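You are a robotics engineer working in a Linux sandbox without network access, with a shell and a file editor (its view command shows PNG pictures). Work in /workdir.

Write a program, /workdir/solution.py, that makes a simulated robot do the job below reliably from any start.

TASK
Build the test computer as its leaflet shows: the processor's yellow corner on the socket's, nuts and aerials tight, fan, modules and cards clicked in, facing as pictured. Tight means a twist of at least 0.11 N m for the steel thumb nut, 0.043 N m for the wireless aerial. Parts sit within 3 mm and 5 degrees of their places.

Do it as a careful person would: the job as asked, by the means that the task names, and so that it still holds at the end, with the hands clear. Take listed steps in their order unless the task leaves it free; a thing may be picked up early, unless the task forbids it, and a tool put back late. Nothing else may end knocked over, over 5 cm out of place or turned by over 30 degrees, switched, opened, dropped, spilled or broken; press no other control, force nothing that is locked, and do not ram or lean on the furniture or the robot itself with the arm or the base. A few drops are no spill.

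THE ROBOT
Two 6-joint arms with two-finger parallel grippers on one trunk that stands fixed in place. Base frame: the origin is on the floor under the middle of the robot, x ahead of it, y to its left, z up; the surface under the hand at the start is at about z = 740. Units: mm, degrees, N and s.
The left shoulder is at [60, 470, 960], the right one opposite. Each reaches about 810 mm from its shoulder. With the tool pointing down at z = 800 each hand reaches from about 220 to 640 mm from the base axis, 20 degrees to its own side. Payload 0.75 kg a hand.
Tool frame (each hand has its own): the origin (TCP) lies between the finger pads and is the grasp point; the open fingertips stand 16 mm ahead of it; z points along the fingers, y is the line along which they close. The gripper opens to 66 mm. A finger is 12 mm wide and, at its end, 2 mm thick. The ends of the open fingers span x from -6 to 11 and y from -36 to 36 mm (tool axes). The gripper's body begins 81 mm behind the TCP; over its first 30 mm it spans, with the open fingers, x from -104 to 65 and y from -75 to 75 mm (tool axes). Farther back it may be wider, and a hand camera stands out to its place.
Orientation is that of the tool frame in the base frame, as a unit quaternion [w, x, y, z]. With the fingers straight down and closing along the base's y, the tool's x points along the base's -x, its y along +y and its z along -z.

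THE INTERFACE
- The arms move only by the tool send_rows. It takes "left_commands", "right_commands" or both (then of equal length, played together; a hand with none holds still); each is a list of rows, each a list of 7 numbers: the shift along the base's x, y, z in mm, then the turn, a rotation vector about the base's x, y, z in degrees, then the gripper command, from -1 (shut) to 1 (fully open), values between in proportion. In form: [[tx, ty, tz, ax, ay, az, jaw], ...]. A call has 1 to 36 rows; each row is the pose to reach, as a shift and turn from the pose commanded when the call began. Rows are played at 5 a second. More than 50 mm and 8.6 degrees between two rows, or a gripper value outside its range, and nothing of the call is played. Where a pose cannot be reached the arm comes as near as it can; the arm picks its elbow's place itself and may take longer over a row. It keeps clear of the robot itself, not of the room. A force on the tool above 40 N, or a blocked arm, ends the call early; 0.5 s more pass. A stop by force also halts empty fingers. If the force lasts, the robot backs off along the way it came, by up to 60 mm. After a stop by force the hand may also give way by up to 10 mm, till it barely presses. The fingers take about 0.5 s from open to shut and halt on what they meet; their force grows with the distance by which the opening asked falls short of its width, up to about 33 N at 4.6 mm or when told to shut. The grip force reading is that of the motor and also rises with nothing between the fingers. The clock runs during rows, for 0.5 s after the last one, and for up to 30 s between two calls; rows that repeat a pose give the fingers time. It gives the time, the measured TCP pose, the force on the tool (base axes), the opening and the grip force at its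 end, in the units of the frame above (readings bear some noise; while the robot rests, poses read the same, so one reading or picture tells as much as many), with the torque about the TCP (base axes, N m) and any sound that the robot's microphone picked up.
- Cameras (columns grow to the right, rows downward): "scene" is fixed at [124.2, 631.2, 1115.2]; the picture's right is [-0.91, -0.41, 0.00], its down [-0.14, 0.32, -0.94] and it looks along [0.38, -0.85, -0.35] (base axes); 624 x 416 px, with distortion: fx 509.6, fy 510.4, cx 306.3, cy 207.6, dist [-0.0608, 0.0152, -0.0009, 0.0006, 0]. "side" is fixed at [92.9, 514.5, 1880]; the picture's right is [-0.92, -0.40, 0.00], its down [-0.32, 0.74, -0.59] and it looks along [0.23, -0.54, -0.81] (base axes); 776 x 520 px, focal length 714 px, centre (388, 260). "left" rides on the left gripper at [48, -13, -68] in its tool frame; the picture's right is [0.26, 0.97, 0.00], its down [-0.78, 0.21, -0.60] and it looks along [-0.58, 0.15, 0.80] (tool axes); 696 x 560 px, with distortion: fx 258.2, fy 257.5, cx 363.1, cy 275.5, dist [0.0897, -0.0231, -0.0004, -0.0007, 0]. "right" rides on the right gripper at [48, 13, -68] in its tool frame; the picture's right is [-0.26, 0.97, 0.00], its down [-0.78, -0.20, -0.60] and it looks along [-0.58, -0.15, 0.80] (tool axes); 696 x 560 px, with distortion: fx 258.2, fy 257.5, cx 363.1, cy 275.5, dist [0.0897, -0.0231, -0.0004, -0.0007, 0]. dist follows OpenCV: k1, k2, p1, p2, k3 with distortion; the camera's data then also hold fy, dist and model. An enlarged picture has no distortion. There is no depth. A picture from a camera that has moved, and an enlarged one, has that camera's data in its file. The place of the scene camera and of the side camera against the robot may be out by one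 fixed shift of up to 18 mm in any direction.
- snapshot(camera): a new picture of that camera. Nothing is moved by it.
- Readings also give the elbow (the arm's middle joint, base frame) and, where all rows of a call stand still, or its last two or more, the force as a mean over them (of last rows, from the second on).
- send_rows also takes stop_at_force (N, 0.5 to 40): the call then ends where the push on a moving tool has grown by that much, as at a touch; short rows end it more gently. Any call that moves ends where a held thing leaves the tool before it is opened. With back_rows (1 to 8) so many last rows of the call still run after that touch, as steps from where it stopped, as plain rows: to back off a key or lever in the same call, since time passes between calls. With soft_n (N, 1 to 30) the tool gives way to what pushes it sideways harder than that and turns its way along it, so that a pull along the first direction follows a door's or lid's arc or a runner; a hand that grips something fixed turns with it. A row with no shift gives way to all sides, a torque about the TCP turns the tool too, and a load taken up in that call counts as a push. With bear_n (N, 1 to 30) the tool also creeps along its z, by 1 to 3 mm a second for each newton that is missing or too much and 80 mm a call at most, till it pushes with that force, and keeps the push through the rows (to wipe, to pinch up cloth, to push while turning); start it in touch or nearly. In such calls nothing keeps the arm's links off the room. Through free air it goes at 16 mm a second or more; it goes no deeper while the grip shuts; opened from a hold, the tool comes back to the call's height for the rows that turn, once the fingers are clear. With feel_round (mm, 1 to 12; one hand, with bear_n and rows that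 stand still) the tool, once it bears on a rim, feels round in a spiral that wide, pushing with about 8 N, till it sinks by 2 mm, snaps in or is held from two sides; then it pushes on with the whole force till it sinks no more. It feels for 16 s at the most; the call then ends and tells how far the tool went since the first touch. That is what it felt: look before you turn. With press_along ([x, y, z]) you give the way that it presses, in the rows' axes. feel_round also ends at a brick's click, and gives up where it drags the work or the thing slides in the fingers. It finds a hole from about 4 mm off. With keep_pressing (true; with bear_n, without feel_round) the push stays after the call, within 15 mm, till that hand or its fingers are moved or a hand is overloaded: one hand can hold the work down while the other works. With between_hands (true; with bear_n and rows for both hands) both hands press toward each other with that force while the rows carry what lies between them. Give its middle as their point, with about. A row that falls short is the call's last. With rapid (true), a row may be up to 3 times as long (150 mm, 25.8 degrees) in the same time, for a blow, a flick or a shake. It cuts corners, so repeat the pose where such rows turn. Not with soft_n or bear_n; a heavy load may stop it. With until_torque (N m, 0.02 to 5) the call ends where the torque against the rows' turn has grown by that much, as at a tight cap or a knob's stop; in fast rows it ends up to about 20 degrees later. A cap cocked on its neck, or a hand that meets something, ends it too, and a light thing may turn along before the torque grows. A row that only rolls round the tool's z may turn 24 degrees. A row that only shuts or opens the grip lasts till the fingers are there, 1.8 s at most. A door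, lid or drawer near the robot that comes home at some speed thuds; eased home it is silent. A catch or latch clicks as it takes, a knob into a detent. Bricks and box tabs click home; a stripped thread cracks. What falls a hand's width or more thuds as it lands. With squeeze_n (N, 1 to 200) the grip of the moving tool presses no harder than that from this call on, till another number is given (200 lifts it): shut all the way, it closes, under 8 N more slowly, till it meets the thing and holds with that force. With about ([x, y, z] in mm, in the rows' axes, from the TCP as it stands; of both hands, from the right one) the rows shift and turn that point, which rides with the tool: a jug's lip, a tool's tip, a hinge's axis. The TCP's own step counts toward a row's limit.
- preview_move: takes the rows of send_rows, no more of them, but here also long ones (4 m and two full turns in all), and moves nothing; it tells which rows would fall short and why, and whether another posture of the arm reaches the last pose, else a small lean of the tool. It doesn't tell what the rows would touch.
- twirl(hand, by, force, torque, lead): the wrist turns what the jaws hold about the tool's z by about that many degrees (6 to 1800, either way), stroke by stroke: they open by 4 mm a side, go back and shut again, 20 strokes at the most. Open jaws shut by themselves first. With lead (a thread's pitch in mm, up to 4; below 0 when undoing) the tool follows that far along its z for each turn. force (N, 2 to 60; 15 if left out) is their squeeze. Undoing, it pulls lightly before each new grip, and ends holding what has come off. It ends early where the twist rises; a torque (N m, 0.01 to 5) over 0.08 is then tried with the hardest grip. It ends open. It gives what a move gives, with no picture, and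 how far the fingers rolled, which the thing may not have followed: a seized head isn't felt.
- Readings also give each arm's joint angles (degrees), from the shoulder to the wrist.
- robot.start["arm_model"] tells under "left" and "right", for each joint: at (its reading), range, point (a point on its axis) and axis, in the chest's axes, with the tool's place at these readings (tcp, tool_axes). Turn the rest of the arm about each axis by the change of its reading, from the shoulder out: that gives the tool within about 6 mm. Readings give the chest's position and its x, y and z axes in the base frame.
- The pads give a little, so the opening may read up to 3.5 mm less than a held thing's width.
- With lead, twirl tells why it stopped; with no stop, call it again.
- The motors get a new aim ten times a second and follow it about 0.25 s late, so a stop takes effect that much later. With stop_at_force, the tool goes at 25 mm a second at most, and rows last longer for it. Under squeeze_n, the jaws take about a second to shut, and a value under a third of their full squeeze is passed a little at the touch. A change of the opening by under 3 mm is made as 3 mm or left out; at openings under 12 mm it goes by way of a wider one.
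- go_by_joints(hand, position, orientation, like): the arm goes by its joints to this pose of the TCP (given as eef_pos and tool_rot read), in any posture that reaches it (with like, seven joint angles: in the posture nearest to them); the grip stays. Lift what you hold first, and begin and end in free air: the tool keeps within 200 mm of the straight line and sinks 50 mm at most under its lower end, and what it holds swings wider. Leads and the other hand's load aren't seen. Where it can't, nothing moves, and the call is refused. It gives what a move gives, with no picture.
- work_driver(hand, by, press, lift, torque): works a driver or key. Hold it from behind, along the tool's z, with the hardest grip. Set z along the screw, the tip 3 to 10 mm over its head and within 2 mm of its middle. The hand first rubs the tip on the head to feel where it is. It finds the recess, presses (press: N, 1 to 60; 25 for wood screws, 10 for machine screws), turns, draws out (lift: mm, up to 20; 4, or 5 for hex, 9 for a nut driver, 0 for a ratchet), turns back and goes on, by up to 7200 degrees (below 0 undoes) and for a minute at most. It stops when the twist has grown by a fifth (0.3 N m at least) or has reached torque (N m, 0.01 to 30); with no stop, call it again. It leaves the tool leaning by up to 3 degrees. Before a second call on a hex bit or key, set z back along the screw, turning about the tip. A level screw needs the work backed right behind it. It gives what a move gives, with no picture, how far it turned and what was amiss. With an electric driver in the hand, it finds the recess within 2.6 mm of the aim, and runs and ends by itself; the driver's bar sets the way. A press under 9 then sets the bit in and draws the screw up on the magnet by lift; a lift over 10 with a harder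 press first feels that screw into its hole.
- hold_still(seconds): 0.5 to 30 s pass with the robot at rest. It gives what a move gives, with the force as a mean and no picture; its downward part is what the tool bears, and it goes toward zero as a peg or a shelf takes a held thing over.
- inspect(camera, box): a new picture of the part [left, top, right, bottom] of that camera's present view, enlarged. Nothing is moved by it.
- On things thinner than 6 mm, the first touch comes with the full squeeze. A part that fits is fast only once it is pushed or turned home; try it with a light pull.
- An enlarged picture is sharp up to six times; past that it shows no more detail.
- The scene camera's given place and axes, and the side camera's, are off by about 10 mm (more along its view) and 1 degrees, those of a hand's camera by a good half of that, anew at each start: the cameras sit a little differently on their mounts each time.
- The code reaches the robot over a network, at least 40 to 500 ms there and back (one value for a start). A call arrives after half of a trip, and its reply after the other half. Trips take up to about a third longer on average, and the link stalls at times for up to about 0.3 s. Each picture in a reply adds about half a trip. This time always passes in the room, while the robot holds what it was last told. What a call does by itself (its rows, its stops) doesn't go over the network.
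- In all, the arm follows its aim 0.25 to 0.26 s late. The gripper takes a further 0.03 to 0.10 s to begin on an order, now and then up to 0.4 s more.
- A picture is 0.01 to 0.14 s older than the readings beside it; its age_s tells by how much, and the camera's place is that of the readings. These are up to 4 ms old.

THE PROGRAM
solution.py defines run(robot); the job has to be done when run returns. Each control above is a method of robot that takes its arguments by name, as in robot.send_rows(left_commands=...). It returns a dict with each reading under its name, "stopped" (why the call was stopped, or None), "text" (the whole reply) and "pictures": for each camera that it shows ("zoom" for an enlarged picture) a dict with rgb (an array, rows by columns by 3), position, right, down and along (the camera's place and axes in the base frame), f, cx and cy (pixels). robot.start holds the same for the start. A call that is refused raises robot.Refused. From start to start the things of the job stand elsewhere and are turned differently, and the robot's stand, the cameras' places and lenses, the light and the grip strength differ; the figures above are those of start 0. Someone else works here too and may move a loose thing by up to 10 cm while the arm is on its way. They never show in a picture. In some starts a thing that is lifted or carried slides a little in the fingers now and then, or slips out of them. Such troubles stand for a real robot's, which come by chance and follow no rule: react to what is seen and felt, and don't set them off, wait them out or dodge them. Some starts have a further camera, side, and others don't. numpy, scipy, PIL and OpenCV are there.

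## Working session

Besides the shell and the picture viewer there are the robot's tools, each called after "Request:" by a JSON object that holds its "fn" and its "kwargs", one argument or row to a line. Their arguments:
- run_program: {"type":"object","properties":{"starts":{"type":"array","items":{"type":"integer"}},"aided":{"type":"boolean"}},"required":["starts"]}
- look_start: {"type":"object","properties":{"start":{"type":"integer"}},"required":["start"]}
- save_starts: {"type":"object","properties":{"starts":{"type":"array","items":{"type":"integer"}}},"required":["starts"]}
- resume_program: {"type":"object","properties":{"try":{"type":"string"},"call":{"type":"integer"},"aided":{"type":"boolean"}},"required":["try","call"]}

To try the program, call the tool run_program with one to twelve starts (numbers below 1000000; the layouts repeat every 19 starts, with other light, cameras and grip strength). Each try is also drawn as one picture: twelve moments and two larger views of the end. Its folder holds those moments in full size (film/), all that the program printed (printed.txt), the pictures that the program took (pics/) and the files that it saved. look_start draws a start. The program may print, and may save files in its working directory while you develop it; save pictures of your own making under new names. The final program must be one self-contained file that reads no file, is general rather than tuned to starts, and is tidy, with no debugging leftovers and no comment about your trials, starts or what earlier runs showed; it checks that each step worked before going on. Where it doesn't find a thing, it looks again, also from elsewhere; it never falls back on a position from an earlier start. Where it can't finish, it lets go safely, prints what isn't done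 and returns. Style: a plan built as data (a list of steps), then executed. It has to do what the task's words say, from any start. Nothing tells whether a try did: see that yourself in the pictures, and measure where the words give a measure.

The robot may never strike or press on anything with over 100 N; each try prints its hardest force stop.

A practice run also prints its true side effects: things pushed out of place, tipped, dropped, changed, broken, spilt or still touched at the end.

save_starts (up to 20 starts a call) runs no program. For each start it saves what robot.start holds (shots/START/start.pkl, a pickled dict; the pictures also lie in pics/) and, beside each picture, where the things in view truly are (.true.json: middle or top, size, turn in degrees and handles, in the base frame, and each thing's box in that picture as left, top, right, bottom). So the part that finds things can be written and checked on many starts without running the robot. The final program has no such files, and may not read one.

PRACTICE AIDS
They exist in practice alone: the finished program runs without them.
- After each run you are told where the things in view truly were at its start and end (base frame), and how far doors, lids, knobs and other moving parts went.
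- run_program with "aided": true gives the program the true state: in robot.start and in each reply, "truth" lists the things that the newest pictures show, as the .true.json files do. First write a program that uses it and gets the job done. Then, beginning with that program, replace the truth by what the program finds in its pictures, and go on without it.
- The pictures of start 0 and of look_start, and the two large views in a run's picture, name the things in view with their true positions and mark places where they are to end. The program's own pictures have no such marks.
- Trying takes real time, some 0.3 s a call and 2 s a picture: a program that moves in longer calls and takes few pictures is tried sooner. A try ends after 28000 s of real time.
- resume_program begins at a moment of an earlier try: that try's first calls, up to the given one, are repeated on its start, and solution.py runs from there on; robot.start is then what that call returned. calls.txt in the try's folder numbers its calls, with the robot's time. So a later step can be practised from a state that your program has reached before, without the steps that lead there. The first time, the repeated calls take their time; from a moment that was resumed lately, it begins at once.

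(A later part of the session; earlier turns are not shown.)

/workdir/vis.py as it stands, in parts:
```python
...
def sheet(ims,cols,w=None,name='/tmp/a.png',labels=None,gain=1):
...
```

```bash
cd /workdir && cat src/i_cell.py src/j_survey.py dev.py truths.py
```

```text
from h_arm import *


# ---------------------------------------------------------------- moving among the things

class Setback(Exception):
    """A step did not go as planned; the message says how."""


class Thing:
    """Something on the table, with its pose where that is known."""

    def __init__(self, name, shape, frame=None):
        self.name, self.shape, self.frame = name, shape, frame


def carry_balls(frames, balls):
    """Balls given in one or many frames, in the world."""
    middles = balls[:, :3] @ np.swapaxes(frames[..., :3, :3], -1, -2) + frames[..., None, :3, 3]
    return np.concatenate([middles, np.broadcast_to(balls[:, 3:], (*middles.shape[:-1], 1))], -1)


def ball_gap(balls, others):
    """The least distance from each set of balls to some other balls."""
    large = balls[..., balls.reshape(-1, *balls.shape[-2:])[0, :, 3] > 0, :]
    gaps = cdist(large.reshape(-1, 4)[:, :3], others[:, :3]) - others[:, 3]
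    return (gaps.min(1).reshape(large.shape[:-1]) - large[..., 3]).min(-1)


def between(start, end, count):
    """Poses evenly along the straight way from one pose to another, the last included."""
    step = offset(start, end)
    return [nudged(start, step * share) for share in np.arange(1, count + 1) / count]


def facing(direction, roll=0):
    """Orientation of a tool that points in a direction, its camera toward the robot's back and then rolled."""
    tip = np.cross([0, 0, -1.0], direction)
    angle = np.degrees(np.arctan2(norm(tip), -direction[2]))
    return turn(unit(tip) * angle) @ rz(roll) @ ry(180)


class Cell:
    """The robot and what it knows of the table."""

    def __init__(self, robot):
        self.robot = robot
        self.arms = [Arm(side, robot.start) for side in ("left", "right")]
        self.things, self.heard = [], ""

    def other(self, arm):
        return self.arms[1 - self.arms.index(arm)]

    def call(self, control, **arguments):
        reply = getattr(self.robot, control)(**arguments)
        for arm in self.arms:
            arm.note(reply)
            if arm.held and arm.held.holder is arm:
                arm.held.frame = arm.tool @ arm.in_hand
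        self.heard += reply["text"]
        return reply

    def room(self, balls, skip=()):
        """How far each ball is from the table and from the things that lie on it, up to 30 mm."""
        flat = balls.reshape(-1, 4)
        room = np.minimum(flat[:, 2] - flat[:, 3], 30)
        for thing in self.things:
            if thing.frame is None or thing in skip or any(arm.held is thing for arm in self.arms):
                continue
            shape = thing.shape
            top = carry(thing.frame, shape.corners)[:, 2].max()
            near = np.nonzero(flat[:, 2] - flat[:, 3] - top < room)[0]
            local = carry(inverse(thing.frame), flat[near, :3])
            close = norm(local - np.clip(local, shape.low, shape.high), axis=1) - flat[near, 3] < room[near]
            near, local = near[close], local[close]
            for part in range(0, len(near), 8000):
                some = near[part:part + 8000]
                room[some] = np.minimum(room[some], depth_in(shape.solids, local[part:part + 8000]).min(1) - flat[some, 3])
        return room.reshape(balls.shape[:-1])

    def load_balls(self, arm, gap=None):
        """Balls that fill a gripper and what it holds, in its tool frame."""
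        balls = hand_balls(arm.sign, arm.gap if gap is None else gap)
        return np.vstack([balls, carry_balls(arm.in_hand, arm.held.shape.balls)]) if arm.held else balls

    def arm_balls(self, arm):
        return np.vstack([carry_balls(arm.tool, self.load_balls(arm)), arm.link_balls(arm.read)])

    def send(self, arm, reads, gaps=None, loads=None, relax=False, **options):
        """Plays joint readings to be reached, one a row, with the jaws' openings and the joint torques to push with.

        With relax, the command ends in the middle of the joints' friction, where they do not creep.
        """
        poses = []
        for index, read in enumerate(reads):
            arm.lean = np.clip(arm.lean + (read - arm.aim) / 0.08, -1, 1)
            arm.trim = arm.trim * np.exp(-np.abs(read - arm.aim).max() / 25)
            arm.aim = read
            aim = read + arm.lag(read, arm.lean) + arm.trim + (0 if loads is None else loads[index] / STIFFNESS)
            poses.append(chain(arm.sign, aim)[0])
        if relax:
            arm.lean = arm.lean * 0.0
            poses.append(chain(arm.sign, arm.aim + arm.lag(arm.aim, arm.lean) + arm.trim)[0])
        gaps = [arm.jaw] * len(poses) if gaps is None else gaps
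        rows, last = [], arm.command
        for frame, gap in zip(poses, gaps):
            distance, angle = apart(last, frame)
            rows += [(step, gap) for step in between(last, frame, int(max(distance / 48, angle / 8.3)) + 1)]
            last = frame
        while rows:
            count = next((index for index, (frame, _) in enumerate(rows[:36]) if apart(arm.command, frame)[1] > 160), 36)
            batch, rows = rows[:count], rows[count:]
            commands = [[*offset(arm.command, frame), float(np.clip(gap / 33 - 1, -1, 1))] for frame, gap in batch]
            reply = self.call("send_rows", **{arm.side + "_commands": commands}, **options)
            arm.command, arm.jaw = batch[-1]
            if reply["stopped"]:
                arm.start_afresh()
                raise Setback(f"the {arm.side} arm was stopped: {reply['stopped']}")
        return reply

    def line(self, arm, frame, pace=12, **options):
        """Moves the tool straight to a pose, by so many millimetres a row."""
        start = arm.tool_at(arm.aim)
        distance, angle = apart(start, frame)
        reads = [arm.read_for(step) for step in between(start, frame, int(max(distance, 4 * angle) / pace) + 1)]
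        if not np.isfinite(reads).all():
            raise Setback(f"the {arm.side} arm does not reach")
        return self.send(arm, reads + reads[-1:] * 2, **options)

    def trim(self, arm, share=0.6):
        """Corrects the commands to come by a share of how far the tool now is from its aim."""
        change = share * arm.correction(offset(arm.tool, arm.tool_at(arm.aim)))
        arm.lean = np.where(np.abs(change) > 0.15, np.sign(change), arm.lean)
        arm.trim = np.clip(arm.trim + change, -1.5, 1.5)

    def close_in(self, arm, frame, direction, stops=(9, 4), relax=False):
        """Comes to a pose along a direction, stopping short of it to make up for the arm's sag and friction."""
        for short in stops:
            self.line(arm, shifted(frame, -short * np.asarray(direction)), 7)
            self.trim(arm)
        return self.line(arm, frame, 5, relax=relax)

    def way_room(self, arm, start, end):
        """The room along a way that is straight in the joints, less what a moving arm needs."""
        count = int(np.abs((end - start) * [1, 1, 0.8, 0.4, 0.4, 0.3]).max() / 1.5) + 2
        reads = np.linspace(start, end, count)
        base, bend = arm.base, arm.bend((start + end) / 2)
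        tools = np.array([base @ chain(arm.sign, read + bend)[0] for read in reads])
        balls = carry_balls(tools, self.load_balls(arm))
        room = self.room(balls).min(1)
        links = np.array([arm.link_balls(read) for read in reads[::3]])
        others = self.arm_balls(self.other(arm))
        others = others[others[:, 3] > 4]
        room = np.minimum(room, ball_gap(balls[:, balls[0, :, 3] > 4], others) - 5)
        room[::3] = np.minimum(room[::3], ball_gap(links, others) - 5)
        return room, np.minimum(norm(tools[:, :3, 3] - tools[0, :3, 3], axis=1),
                                norm(tools[:, :3, 3] - tools[-1, :3, 3], axis=1))

    def way_is_free(self, arm, start, end):
        room, from_ends = self.way_room(arm, start, end)
        return (room > np.minimum(min(room[0], room[-1]) - 1.5 + 0.25 * from_ends, 16)).all()

    def raised(self, arm, read, height):
        """The posture that lifts the tool by a height, drawn toward the shoulder as far as its reach needs."""
        tool = arm.tool_at(read)
        inward = unit((carry(arm.base, [60, -470 * arm.sign, 960]) - tool[:3, 3]) * [1, 1, 0])
        for draw in (0, 20, 50, 100):
            frame = shifted(tool, draw * inward + [0, 0, height])
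            if arm.margin(frame) > -4:
                return arm.read_for(frame)
        return read - np.array([0, 0.12, 0, 0, 0, 0]) * height

    def route(self, arm, goal):
        """Postures by which an arm gets to a posture without touching anything, or None."""
        known = {}

        def free(start, end):
            key = start.tobytes() + end.tobytes()
            if key not in known:
                known[key] = self.way_is_free(arm, start, end)
            return known[key]
        heights = sorted(itertools.product((0, 40, 90, 160), repeat=2), key=sum)
        for by_way_of in ([], [arm.rest]):
            for up, down in heights:
                way = ([arm.aim] + [self.raised(arm, arm.aim, up)] * (up > 0) + by_way_of
                       + [self.raised(arm, goal, down)] * (down > 0) + [goal])
                if all(free(start, end) for start, end in zip(way, way[1:])):
                    return way
        return None

    def go(self, arm, goal):
        """Takes an arm to a posture through free air, moving the other arm aside if need be."""
        way = self.route(arm, goal) if np.isfinite(goal).all() else None
        other = self.other(arm)
        if way is None and np.abs(other.read - other.rest).max() > 5:
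            self.follow(other, self.route(other, other.rest))
            way = self.route(arm, goal) if np.isfinite(goal).all() else None
        self.follow(arm, way)

    def follow(self, arm, way):
        if way is None:
            raise Setback(f"no free way for the {arm.side} arm")
        reads = []
        for start, end in zip(way, way[1:]):
            sweep = np.abs((end - start) * [10, 10, 8, 5, 5, 4.5]).max()
            count = int(sweep / (26 if arm.held else 36)) + 2
            share = np.arange(1, count + 1) / count
            reads += list(start + np.outer(share - 0.09 * np.sin(2 * np.pi * share), end - start))
        self.send(arm, reads + reads[-1:] * 2, relax=True)

    def travel(self, arm, frame):
        self.go(arm, arm.read_for(frame))

    def jaws(self, arm, gap, **options):
        """Opens or shuts a gripper where it stands."""
        commands = [[0.0] * 6 + [float(np.clip(gap / 33 - 1, -1, 1))]] * 2
        arm.jaw = gap
        return self.call("send_rows", **{arm.side + "_commands": commands}, **options)

    # ------------------------------------------------------------ looking

    def view_of(self, arm, picture):
        """A hand camera's picture, placed in the world, and the joint readings that it was taken at."""
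        camera = pose(picture["position"], square(np.stack([picture[axis] for axis in ("right", "down", "along")], 1)))
        read = unchain(arm.sign, camera @ inverse(arm.mount))
        view = View(picture, arm.tool_at(read) @ arm.eye)
        view.arm, view.read, view.picture = arm, read, picture
        mask_fingers(view, arm.tool_at(read), arm.gap)
        other = self.other(arm)
        balls = np.vstack([carry_balls(other.tool, BODY_BALLS), other.link_balls(other.read)])
        for *middle, radius in carry_balls(inverse(view.camera), balls):
            if middle[2] > 0.5 * norm(middle):
                cv2.circle(view.free, view.pixels(np.array(middle)).astype(int).tolist(),
                           int(view.focal[0] * radius / middle[2]), 0, -1)
        mask_fingers(view, other.tool, other.gap, 1.5)
        return view

    def look(self, arm, doubt=(2, 0.3)):
        """Takes a picture; where the mainboard shows in it, the arm's errors are learnt from that."""
        view = self.view_of(arm, self.robot.snapshot(camera=arm.side)["pictures"][arm.side])
        found = board_by_specks(view, *doubt, tries=int(20 + 60 * doubt[1]))
        view.anchored = found is not None and found[1] >= 14
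        view.found = found
        if view.anchored:
            arm.learn(view.read, found[0], found[2])
            view.camera = inverse(found[0]) @ view.camera
        return view

    def zoom(self, view, points, margin=8):
        """An enlarged picture of some points from where a view was taken; None if they lie outside it."""
        pixels = view.project(points)
        low, high = np.maximum(pixels.min(0) - margin, 0), np.minimum(pixels.max(0) + margin, view.size - 1)
        if (high <= low).any():
            return None
        half = max(((high - low) / view.size).max(), 1 / 6) * (view.size - 1) / 2
        middle = np.clip((low + high) / 2, half, view.size - 1 - half)
        corners = np.r_[middle - half, middle + half].round().astype(int).tolist()
        close = self.view_of(view.arm, self.robot.inspect(camera=view.arm.side, box=corners)["pictures"]["zoom"])
        close.camera = view.camera @ inverse(view.arm.tool_at(view.read) @ view.arm.eye) @ close.camera
        return close
from i_cell import *


# ---------------------------------------------------------------- the first look round

def leaflet_shape():
    """The room behind the tray in which the leaflet leans."""
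    return Shape([box(290 + 0.35 * low, 0, 240 - 0.7 * low, 480, low, low + 27) for low in range(0, 270, 27)], spacing=60)


def viewpoints(cell, arm, target, distance, steepness=(0, 15, 30, 45), rolls=(-60, -30, 0, 30, 60), room=15):
    """Tool poses, within reach and clear of everything, from which a point shows ahead of the fingers."""
    directions = [rz(heading) @ ry(-tilt) @ [0, 0, -1.0] for tilt in steepness
                  for heading in (range(0, 360, 30) if tilt else [0])]
    ahead = pose(-(arm.eye[:3, 3] + distance * unit([-0.12, 0, 1])))
    frames = np.array([pose(target, facing(direction, roll + 30 * arm.sign)) @ ahead
                       for direction in directions for roll in rolls])
    frames = frames[arm.margin(frames) > 2]
    if len(frames):
        frames = frames[cell.room(carry_balls(frames, cell.load_balls(arm))).min(1) > room]
    return frames


def effort(arm, frames):
    """About how far an arm has to go to each pose."""
    return norm((arm.true_joints(frames) - arm.read) * [10, 10, 8, 4, 4, 3], axis=-1)


def find_mainboard(cell, arm):
    """Finds the mainboard for one arm, and its camera's place on the gripper."""
    pictures = [cell.robot.start["pictures"][arm.side]]
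    for x, y, height in ((330, 110, 270), (390, 40, 300), (300, 220, 330), (420, 160, 330), (270, 30, 260)):
        on_table = arm.base @ pose((x, -y * arm.sign, TABLE + height), facing(rz(25 * arm.sign) @ ry(-28) @ [0, 0, -1], 0))
        if arm.margin(on_table) < 0:
            continue
        cell.travel(arm, on_table)
        pictures.append(cell.robot.snapshot(camera=arm.side)["pictures"][arm.side])
        arm.eye, support = eye_in_tool(pictures[-3:], arm.mount, arm.gap)
        view = cell.view_of(arm, pictures[-1])
        patch_found = green_patch(view, PCB)
        if support < 0.4 or patch_found is None:
            continue
        middle, angle = patch_found
        for quarter in (0, 90, -90, 180):
            board = pose((*middle, 0), rz(angle + quarter)) @ pose((0, -15, 0))
            guess = cell.view_of(arm, pictures[-1])
            guess.camera = inverse(board) @ view.camera
            found = board_by_specks(guess, 30, 3, tries=250)
            if found and found[1] >= 14:
                arm.rough_base = inverse(board) @ arm.rough_base
                arm.learn(guess.read, found[0], found[2])
                return
    raise Setback(f"the {arm.side} hand does not see the mainboard")


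def calibrate(cell, arm):
    """Looks at the mainboard from several sides, to learn the arm's errors."""
    views, seen = [], [arm.read]
    for index, (x, y) in enumerate(((-40, 40), (30, 0), (-40, -30), (0, 70), (-50, 10), (20, 50), (-20, -20)) * 2):
        if len(arm.sightings) >= 7:
            break
        frames = viewpoints(cell, arm, (x, 15 - y * arm.sign, PCB), (230, 270)[index % 2], (0, 20, 38), room=25)
        if not len(frames):
            continue
        novelty = cdist(arm.true_joints(frames) * [3, 2, 1.5, 1, 1, 0.7], np.array(seen) * [3, 2, 1.5, 1, 1, 0.7]).min(1)
        cell.travel(arm, frames[np.argmax(np.minimum(novelty, 45 + 12 * len(seen)) - 0.05 * effort(arm, frames))])
        seen.append(arm.read)
        views.append(cell.look(arm, (14, 2) if len(arm.sightings) < 3 else (5, 0.7)))
    if len(arm.sightings) < 4:
        raise Setback(f"the {arm.side} hand sees too little of the mainboard")
    arm.eye = refine_eye([view.picture for view in views], arm.eye, arm.gap)
    return views


def refine_eye(pictures, eye, gap):
    frame, _, _ = fit(Fingers(gap), np.eye(4), [View(picture, eye) for picture in pictures], (0.3, 0.15),
                      (np.eye(4), trust(2, 0.5)))
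    return inverse(frame) @ eye


def survey(cell, arm, spots):
    """Pictures of some spots of the table."""
    views = []
    for x, y in spots:
        for distance in (290, 340, 400):
            frames = viewpoints(cell, arm, (x, y, MAT), distance, (0, 12, 24, 36), room=25)
            if len(frames):
                cell.travel(arm, frames[np.argmin(effort(arm, frames) + 900 * frames[:, 2, 2])])
                views.append(cell.look(arm))
                break
    return views


def look_round(cell):
    """Finds the mainboard with both hands and takes pictures of all the table around it."""
    for arm in cell.arms:
        cell.go(arm, arm.rest)
    views = []
    for arm in cell.arms:
        find_mainboard(cell, arm)
        other = cell.other(arm)
        if not other.sightings:
            other.rough_base = arm.base
        cell.things = [Thing("unseen things", Shape([box(0, 0, 600, 1000, 0, 115)], spacing=100), np.eye(4)),
                       Thing("leaflet", leaflet_shape(), np.eye(4))]
        views += calibrate(cell, arm)
        views += survey(cell, arm, [(x, -y * arm.sign) for x, y in
                                    ((150, 40), (130, 210), (130, 370), (0, 300), (-130, 370), (-130, 220), (-160, 50))])
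        cell.go(arm, arm.rest)
    for view in views:
        if not view.anchored:
            view.camera = view.arm.tool_at(view.read) @ view.arm.eye
    return views
import sys,pickle;sys.path[:0]=['/workdir/src','/workdir']
from d_fit import *
from vis import sheet
import b_shape
np.set_printoptions(precision=2,suppress=True,linewidth=170)
def campose(c): return pose(c['position'],square(np.stack([c['right'],c['down'],c['along']],1)))
def draw(v,items,k=2,gain=1.3,crop=None):
    im=np.ascontiguousarray(cv2.resize((255*(v.rgb/255.)**(1/gain)).astype(np.uint8),None,fx=k,fy=k,interpolation=cv2.INTER_CUBIC));allp=[]
    for sh,X in items:
        P,_,_=sh.outline(carry(inverse(X),v.camera[:3,3]));u=(v.project(carry(X,P))+.5)*k-.5;allp.append(u)
        for p in u: cv2.circle(im,(int(p[0]*16),int(p[1]*16)),14,(255,0,255),-1,cv2.LINE_AA,4)
    if crop is not None:
        u=np.vstack(allp);c=(u.min(0)+u.max(0))/2;h=max((u.max(0)-u.min(0))*[.5,.625])*crop
        im=cv2.getRectSubPix(im,(int(2*min(h,900)),int(1.6*min(h,900))),(float(c[0]),float(c[1])))
    return im
def vortho(v,x0,x1,y0,y1,z,s):
    X,Y=np.meshgrid(x1-np.arange(int((x1-x0)*s))/s,y1-np.arange(int((y1-y0)*s))/s,indexing='ij')
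    return sample(v.rgb,v.project(np.stack([X,Y,np.full_like(X,z)],-1)))
class Wire(Shape):
    def _spread(self,half): return np.zeros(1)
def pfit(make,par,views,fixed=(),reach=3,rounds=(2,1.2,.8,.5,.3,.3),frames=None,freeposes=False,verbose=True):
    """fit shape parameters; frames: per-view pose of shape (free if freeposes)"""
    par=dict(par);names=[k for k in par if k not in fixed]
    frames=frames or [np.eye(4)]*len(views)
    for sp in rounds:
        sh=make(par);pert=[make({**par,k:par[k]+.01}) for k in names];n=len(names)
        H=np.eye(n)*.05;g=np.zeros(n);st=[];keep=[]
        for vi,v in enumerate(views):
            X=frames[vi];e=Edges(v,sh,X,sp*2.5)
            if e.count<10: keep.append(None);continue
            way,w,J6=e.match(X,sp);w=w*e.weights/(1+(way/max(.6,.4*sp*e.scale))**2);eye=carry(inverse(X),v.camera[:3,3]);J=np.zeros((e.count,n))
            real=b_shape.hides;b_shape.hides=lambda s,e,p:np.zeros(len(p),bool)
            Q0=sh.outline(eye)[0];i0=cKDTree(Q0).query(e.points)[1]
            for j,p in enumerate(pert):
                Q=p.outline(eye)[0];i=i0 if len(Q)==len(Q0) else cKDTree(Q).query(e.points)[1]
                dq=Q[i]-e.points;dq[norm(dq,axis=1)>.05]=0
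                J[:,j]=(J6[:,:3]*(dq@X[:3,:3].T)).sum(1)/.01
            b_shape.hides=real
            A=J.T@(J*w[:,None]);b=J.T@(w*way)
            if freeposes:
                C=np.linalg.inv(J6.T@(J6*w[:,None])+np.eye(6)*.01);B=J.T@(J6*w[:,None]);c=J6.T@(w*way);A=A-B@C@B.T;b=b-B@C@c;keep.append((C,B,c))
            H+=A;g+=b;st.append((w.sum()/e.weights.sum(),np.sqrt((w*way**2).sum()/w.sum())))
        d=np.linalg.solve(H,g)
        for k,x in zip(names,d):par[k]+=x
        if freeposes:
            for vi,k in enumerate(keep):
                if k: frames[vi]=nudged(frames[vi],k[0]@(k[2]-k[1].T@d))
    sd=np.sqrt(np.diag(np.linalg.inv(H)))
    if verbose: print(np.mean(st,0),' '.join(f'{k}={par[k]:.2f}'+(f'(±{s:.1f})' if s>.15 else '') for k,s in zip(names,sd)))
    return par,frames
import glob
def survey(s):
    f=glob.glob(f'/workdir/runs/01[78]_start{s}/survey.pkl')[0];d=pickle.load(open(f,'rb'));out=[]
    for x in d['views']:
        v=View(x['picture'],x['camera']);v.free=np.unpackbits(x['free']).reshape(v.free.shape).astype(np.float32);v.side=x['side'];v.anchored=x['anchored'];out.append(v)
    return out
def mosaic(vs,z=12,s=1.,x=(-260,260),y=(-480,480)):
    X,Y=np.meshgrid(x[1]-np.arange(int((x[1]-x[0])*s))/s,y[1]-np.arange(int((y[1]-y[0])*s))/s,indexing='ij');P=np.stack([X,Y,np.full_like(X,z)],-1)
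    best=np.zeros(X.shape);im=np.zeros(X.shape+(3,),np.uint8)
    for v in vs:
        u=v.project(P);d=v.camera[:3,3]-P;w=v.shows(u)*d[...,2]**2/(d**2).sum(-1)**1.5;m=w>best;im[m]=sample(v.rgb,u[m]) if m.any() else 0;best=np.maximum(best,w)
    return im
SS=[4,5,7,10,11,13,15,19]
import json,glob,sys
def things(s):
    out=[]
    for f in glob.glob(f'/workdir/shots/{s}/pics/*.true.json'):
        for t in json.load(open(f))['things']:
            t=dict(t); t.pop('box',None)
            if t not in out: out.append(t)
    return out
if __name__=='__main__':
    import collections
    by=collections.defaultdict(list)
    for s in range(19):
        for t in things(s): by[t['name']].append((s,t))
    for n,l in by.items():
        print('==',n,set(tuple(t['size']) for s,t in l), set(k for s,t in l for k in t))
        print('; '.join(f"{s}:{int(t['centre'][0])},{int(t['centre'][1])},{int(t['centre'][2])} y{int(t['yaw'])} t{t['tilt']}" for s,t in l))
```

View /tmp/a.png

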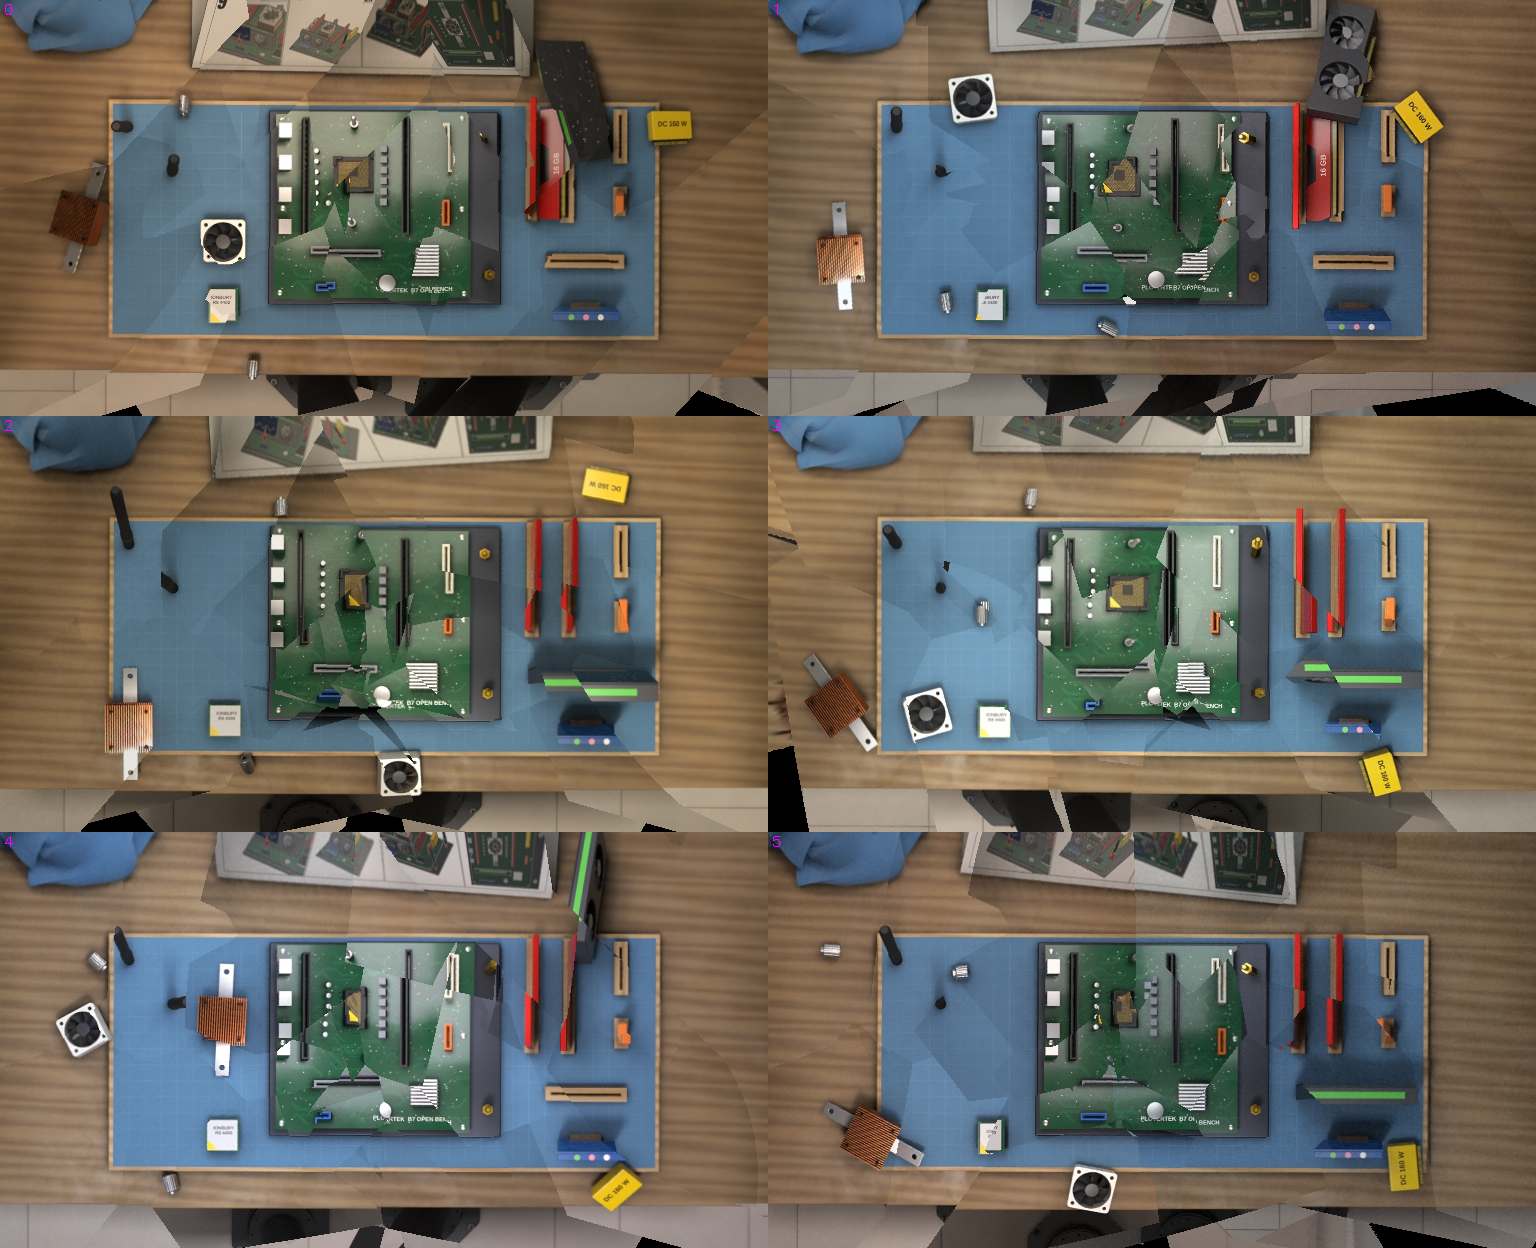

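```bash
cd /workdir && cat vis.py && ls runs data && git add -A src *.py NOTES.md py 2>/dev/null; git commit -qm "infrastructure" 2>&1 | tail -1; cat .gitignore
```

```text
import numpy as np,cv2
def proj(c,P):
    P=np.asarray(P,float)-np.asarray(c['position'])
    x=P@np.asarray(c['right']);y=P@np.asarray(c['down']);z=P@np.asarray(c['along'])
    x=x/z;y=y/z
    if 'dist' in c:
        k1,k2,p1,p2,k3=c['dist'];r=x*x+y*y;s=1+k1*r+k2*r*r+k3*r**3
        x,y=x*s+2*p1*x*y+p2*(r+2*x*x),y*s+p1*(r+2*y*y)+2*p2*x*y
    return np.stack([x*c['f']+c['cx'],y*c.get('fy',c['f'])+c['cy']],-1)
def ortho(c,x0,x1,y0,y1,z,s):
    X,Y=np.meshgrid(np.arange(x1,x0,-1/s),np.arange(y1,y0,-1/s),indexing='ij')
    uv=proj(c,np.stack([X,Y,np.full_like(X,z)],-1)).astype(np.float32)
    return cv2.remap(c['rgb'],uv[...,0],uv[...,1],cv2.INTER_CUBIC)
def sheet(ims,cols,w=None,name='/tmp/a.png',labels=None,gain=1):
    from PIL import Image
    if w: ims=[cv2.resize(i,(w,int(round(i.shape[0]*w/i.shape[1]))),interpolation=cv2.INTER_AREA if w<i.shape[1] else cv2.INTER_CUBIC) for i in ims]
    H=max(i.shape[0] for i in ims);W=max(i.shape[1] for i in ims);rows=-(-len(ims)//cols)
    o=np.zeros((H*rows,W*cols,3),np.uint8)
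    for k,i in enumerate(ims):
        i=np.ascontiguousarray((255*(i/255.)**(1/gain)).astype(np.uint8))
        cv2.putText(i,str(labels[k] if labels else k),(3,14),0,.5,(255,0,255),1)
        o[k//cols*H:k//cols*H+i.shape[0],k%cols*W:k%cols*W+i.shape[1]]=i
    Image.fromarray(o).save(name)
data:
board0.pkl
boardpar.pkl
feat.pkl
feat0.pkl
feat9.pkl
featB.pkl
featS.pkl
fing0.pkl
fing9.pkl
finglines.pkl
fric327.pkl
fric348.pkl
hand0.pkl
hand1.pkl
hand9.pkl
loc.pkl
parts0.pkl
parts2.pkl
ramp.pkl
ts0.pkl
ts1.pkl
ts2.pkl

runs:
002_start0
003_start0
004_start0
005_start0
006_start0
007_start0
007_start2
008_start0
008_start2
009_start0
009_start9
010_start0
011_start0
011_start3
012_start13
013_start13
014_start13
015_start13
016_start0
017_start10
017_start11
017_start13
017_start15
017_start19
017_start4
017_start5
017_start7
bash: line 83: git: command not foundcat: .gitignore: No such file or directory
```

```bash
cd /workdir && cat > t.py <<'E'
from dev import *
D=pickle.load(open('data/parts0.pkl','rb'))+pickle.load(open('data/parts2.pkl','rb'))
print(len(D))
idx=[35,36,37,38,39,40,64,65,66,67,68,44]
sheet([D[i]['zooms'][0]['rgb'] for i in idx],4,w=480,labels=idx,gain=1.3)
idx=[45,46,47,79,80,81,0,1,2,69,70,71,72,73,74,75]
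sheet([D[i]['zooms'][0]['rgb'] for i in idx],4,w=440,labels=idx,gain=1.3,name='/tmp/b.png')
E
./py t.py
```

```text
83
```

View /tmp/a.png

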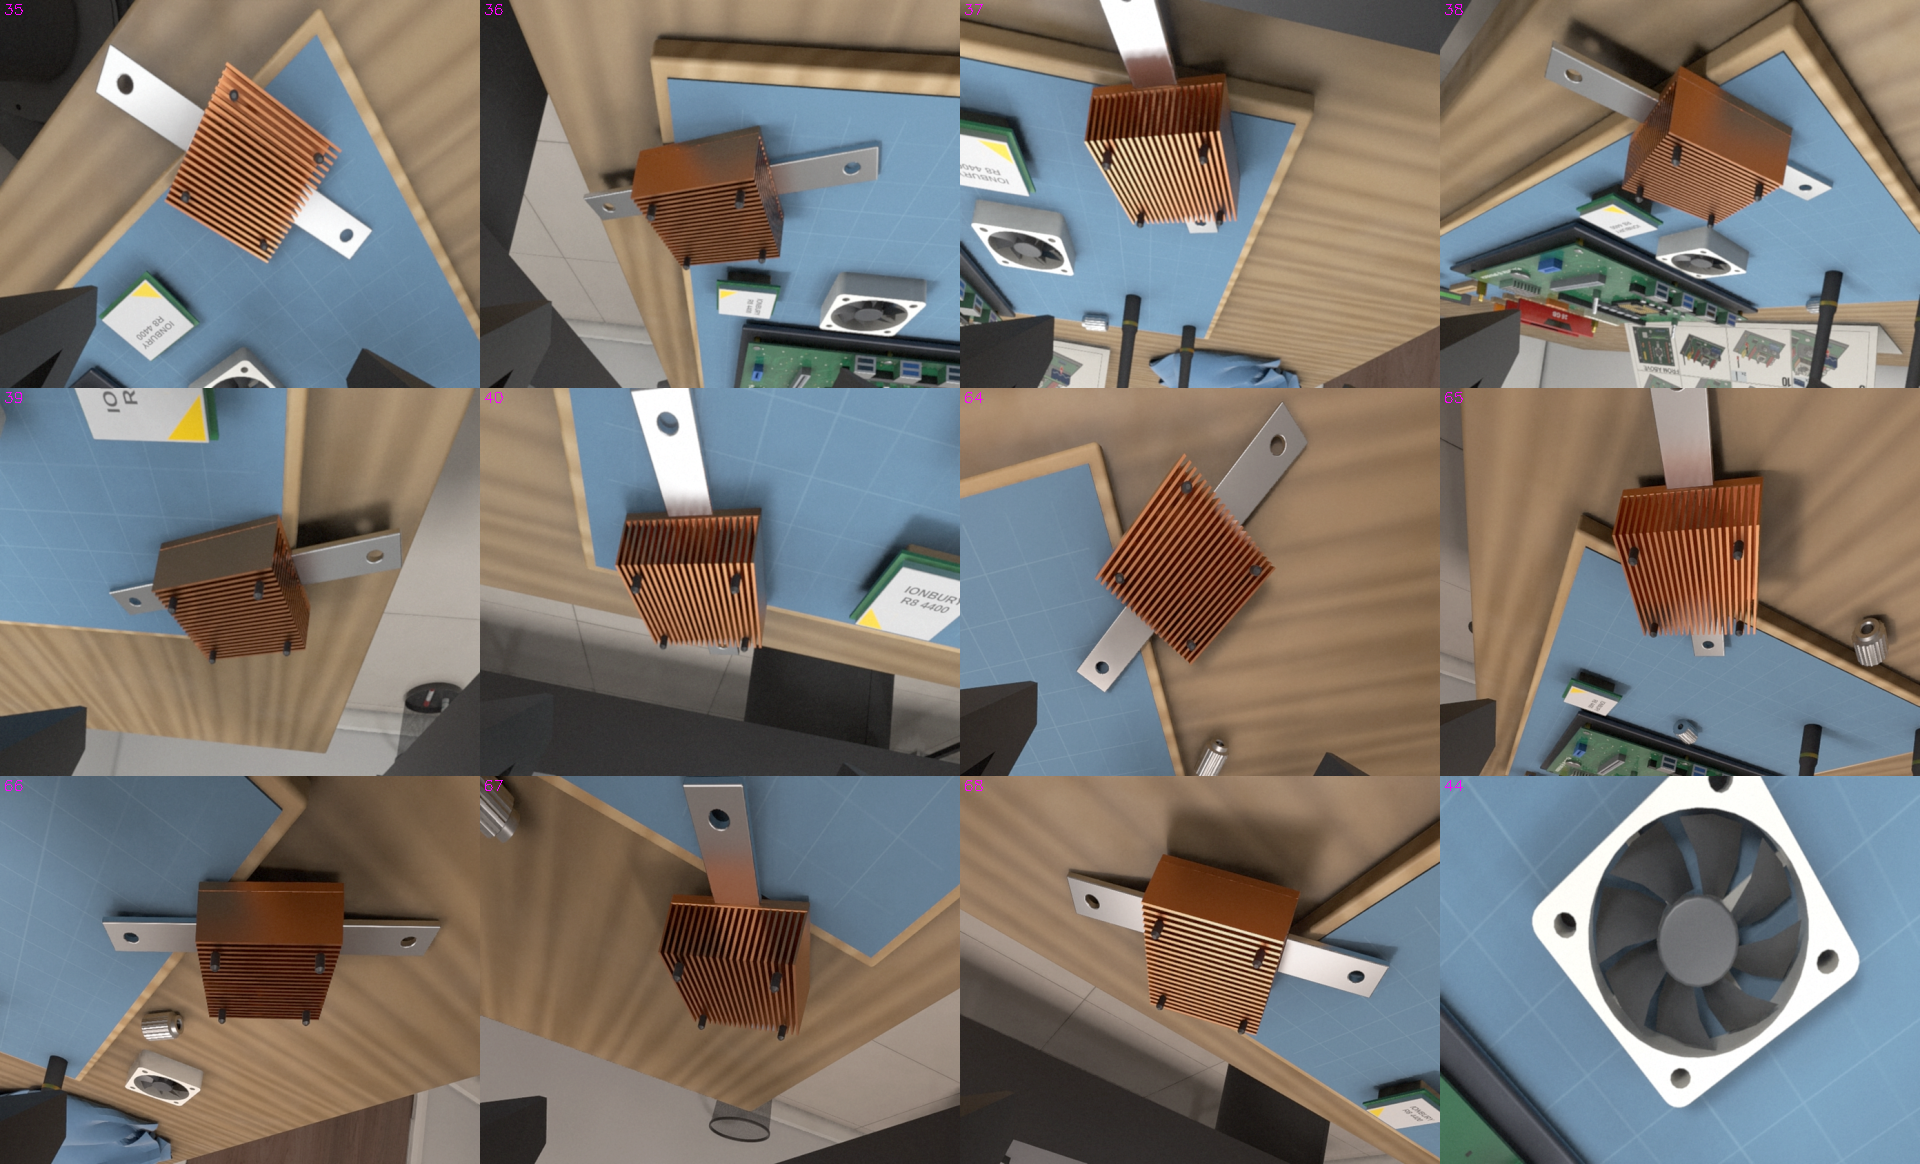

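View /tmp/b.png

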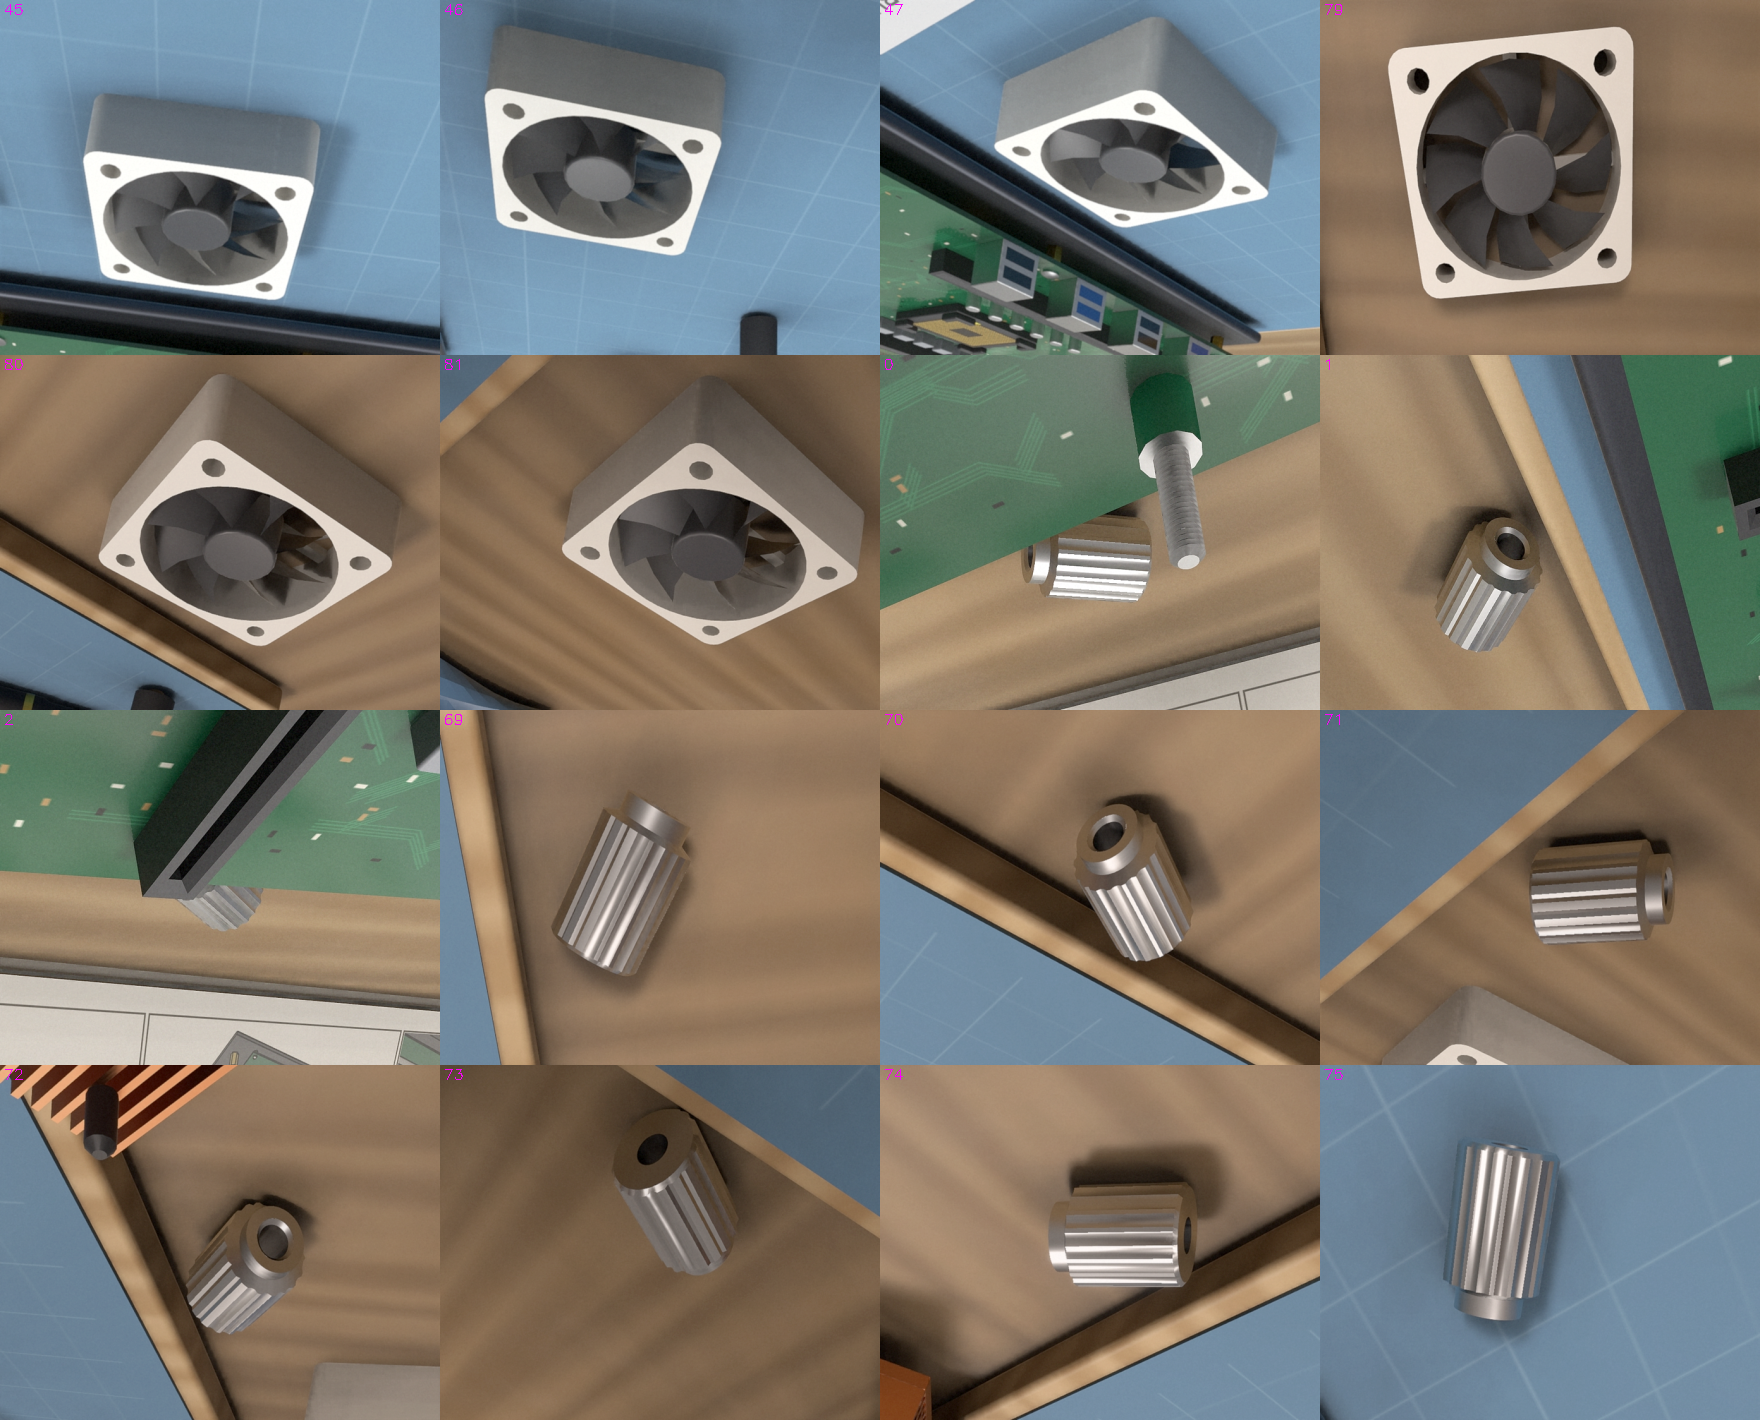

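```bash
cd /workdir && cat > t.py <<'E'
from dev import *
D=pickle.load(open('data/parts0.pkl','rb'))+pickle.load(open('data/parts2.pkl','rb'))
idx=[3,4,5,6,8,11,12,13,55,56,15,16,17,18,31,32]
sheet([D[i]['zooms'][0]['rgb'] for i in idx],4,w=470,labels=idx,gain=1.3)
idx=[21,22,23,24,58,59,60,61,26,27,28,29,48,49,50,33]
sheet([D[i]['zooms'][0]['rgb'] for i in idx],4,w=470,labels=idx,gain=1.5,name='/tmp/b.png')
E
./py t.py
```

```text
(no output)
```

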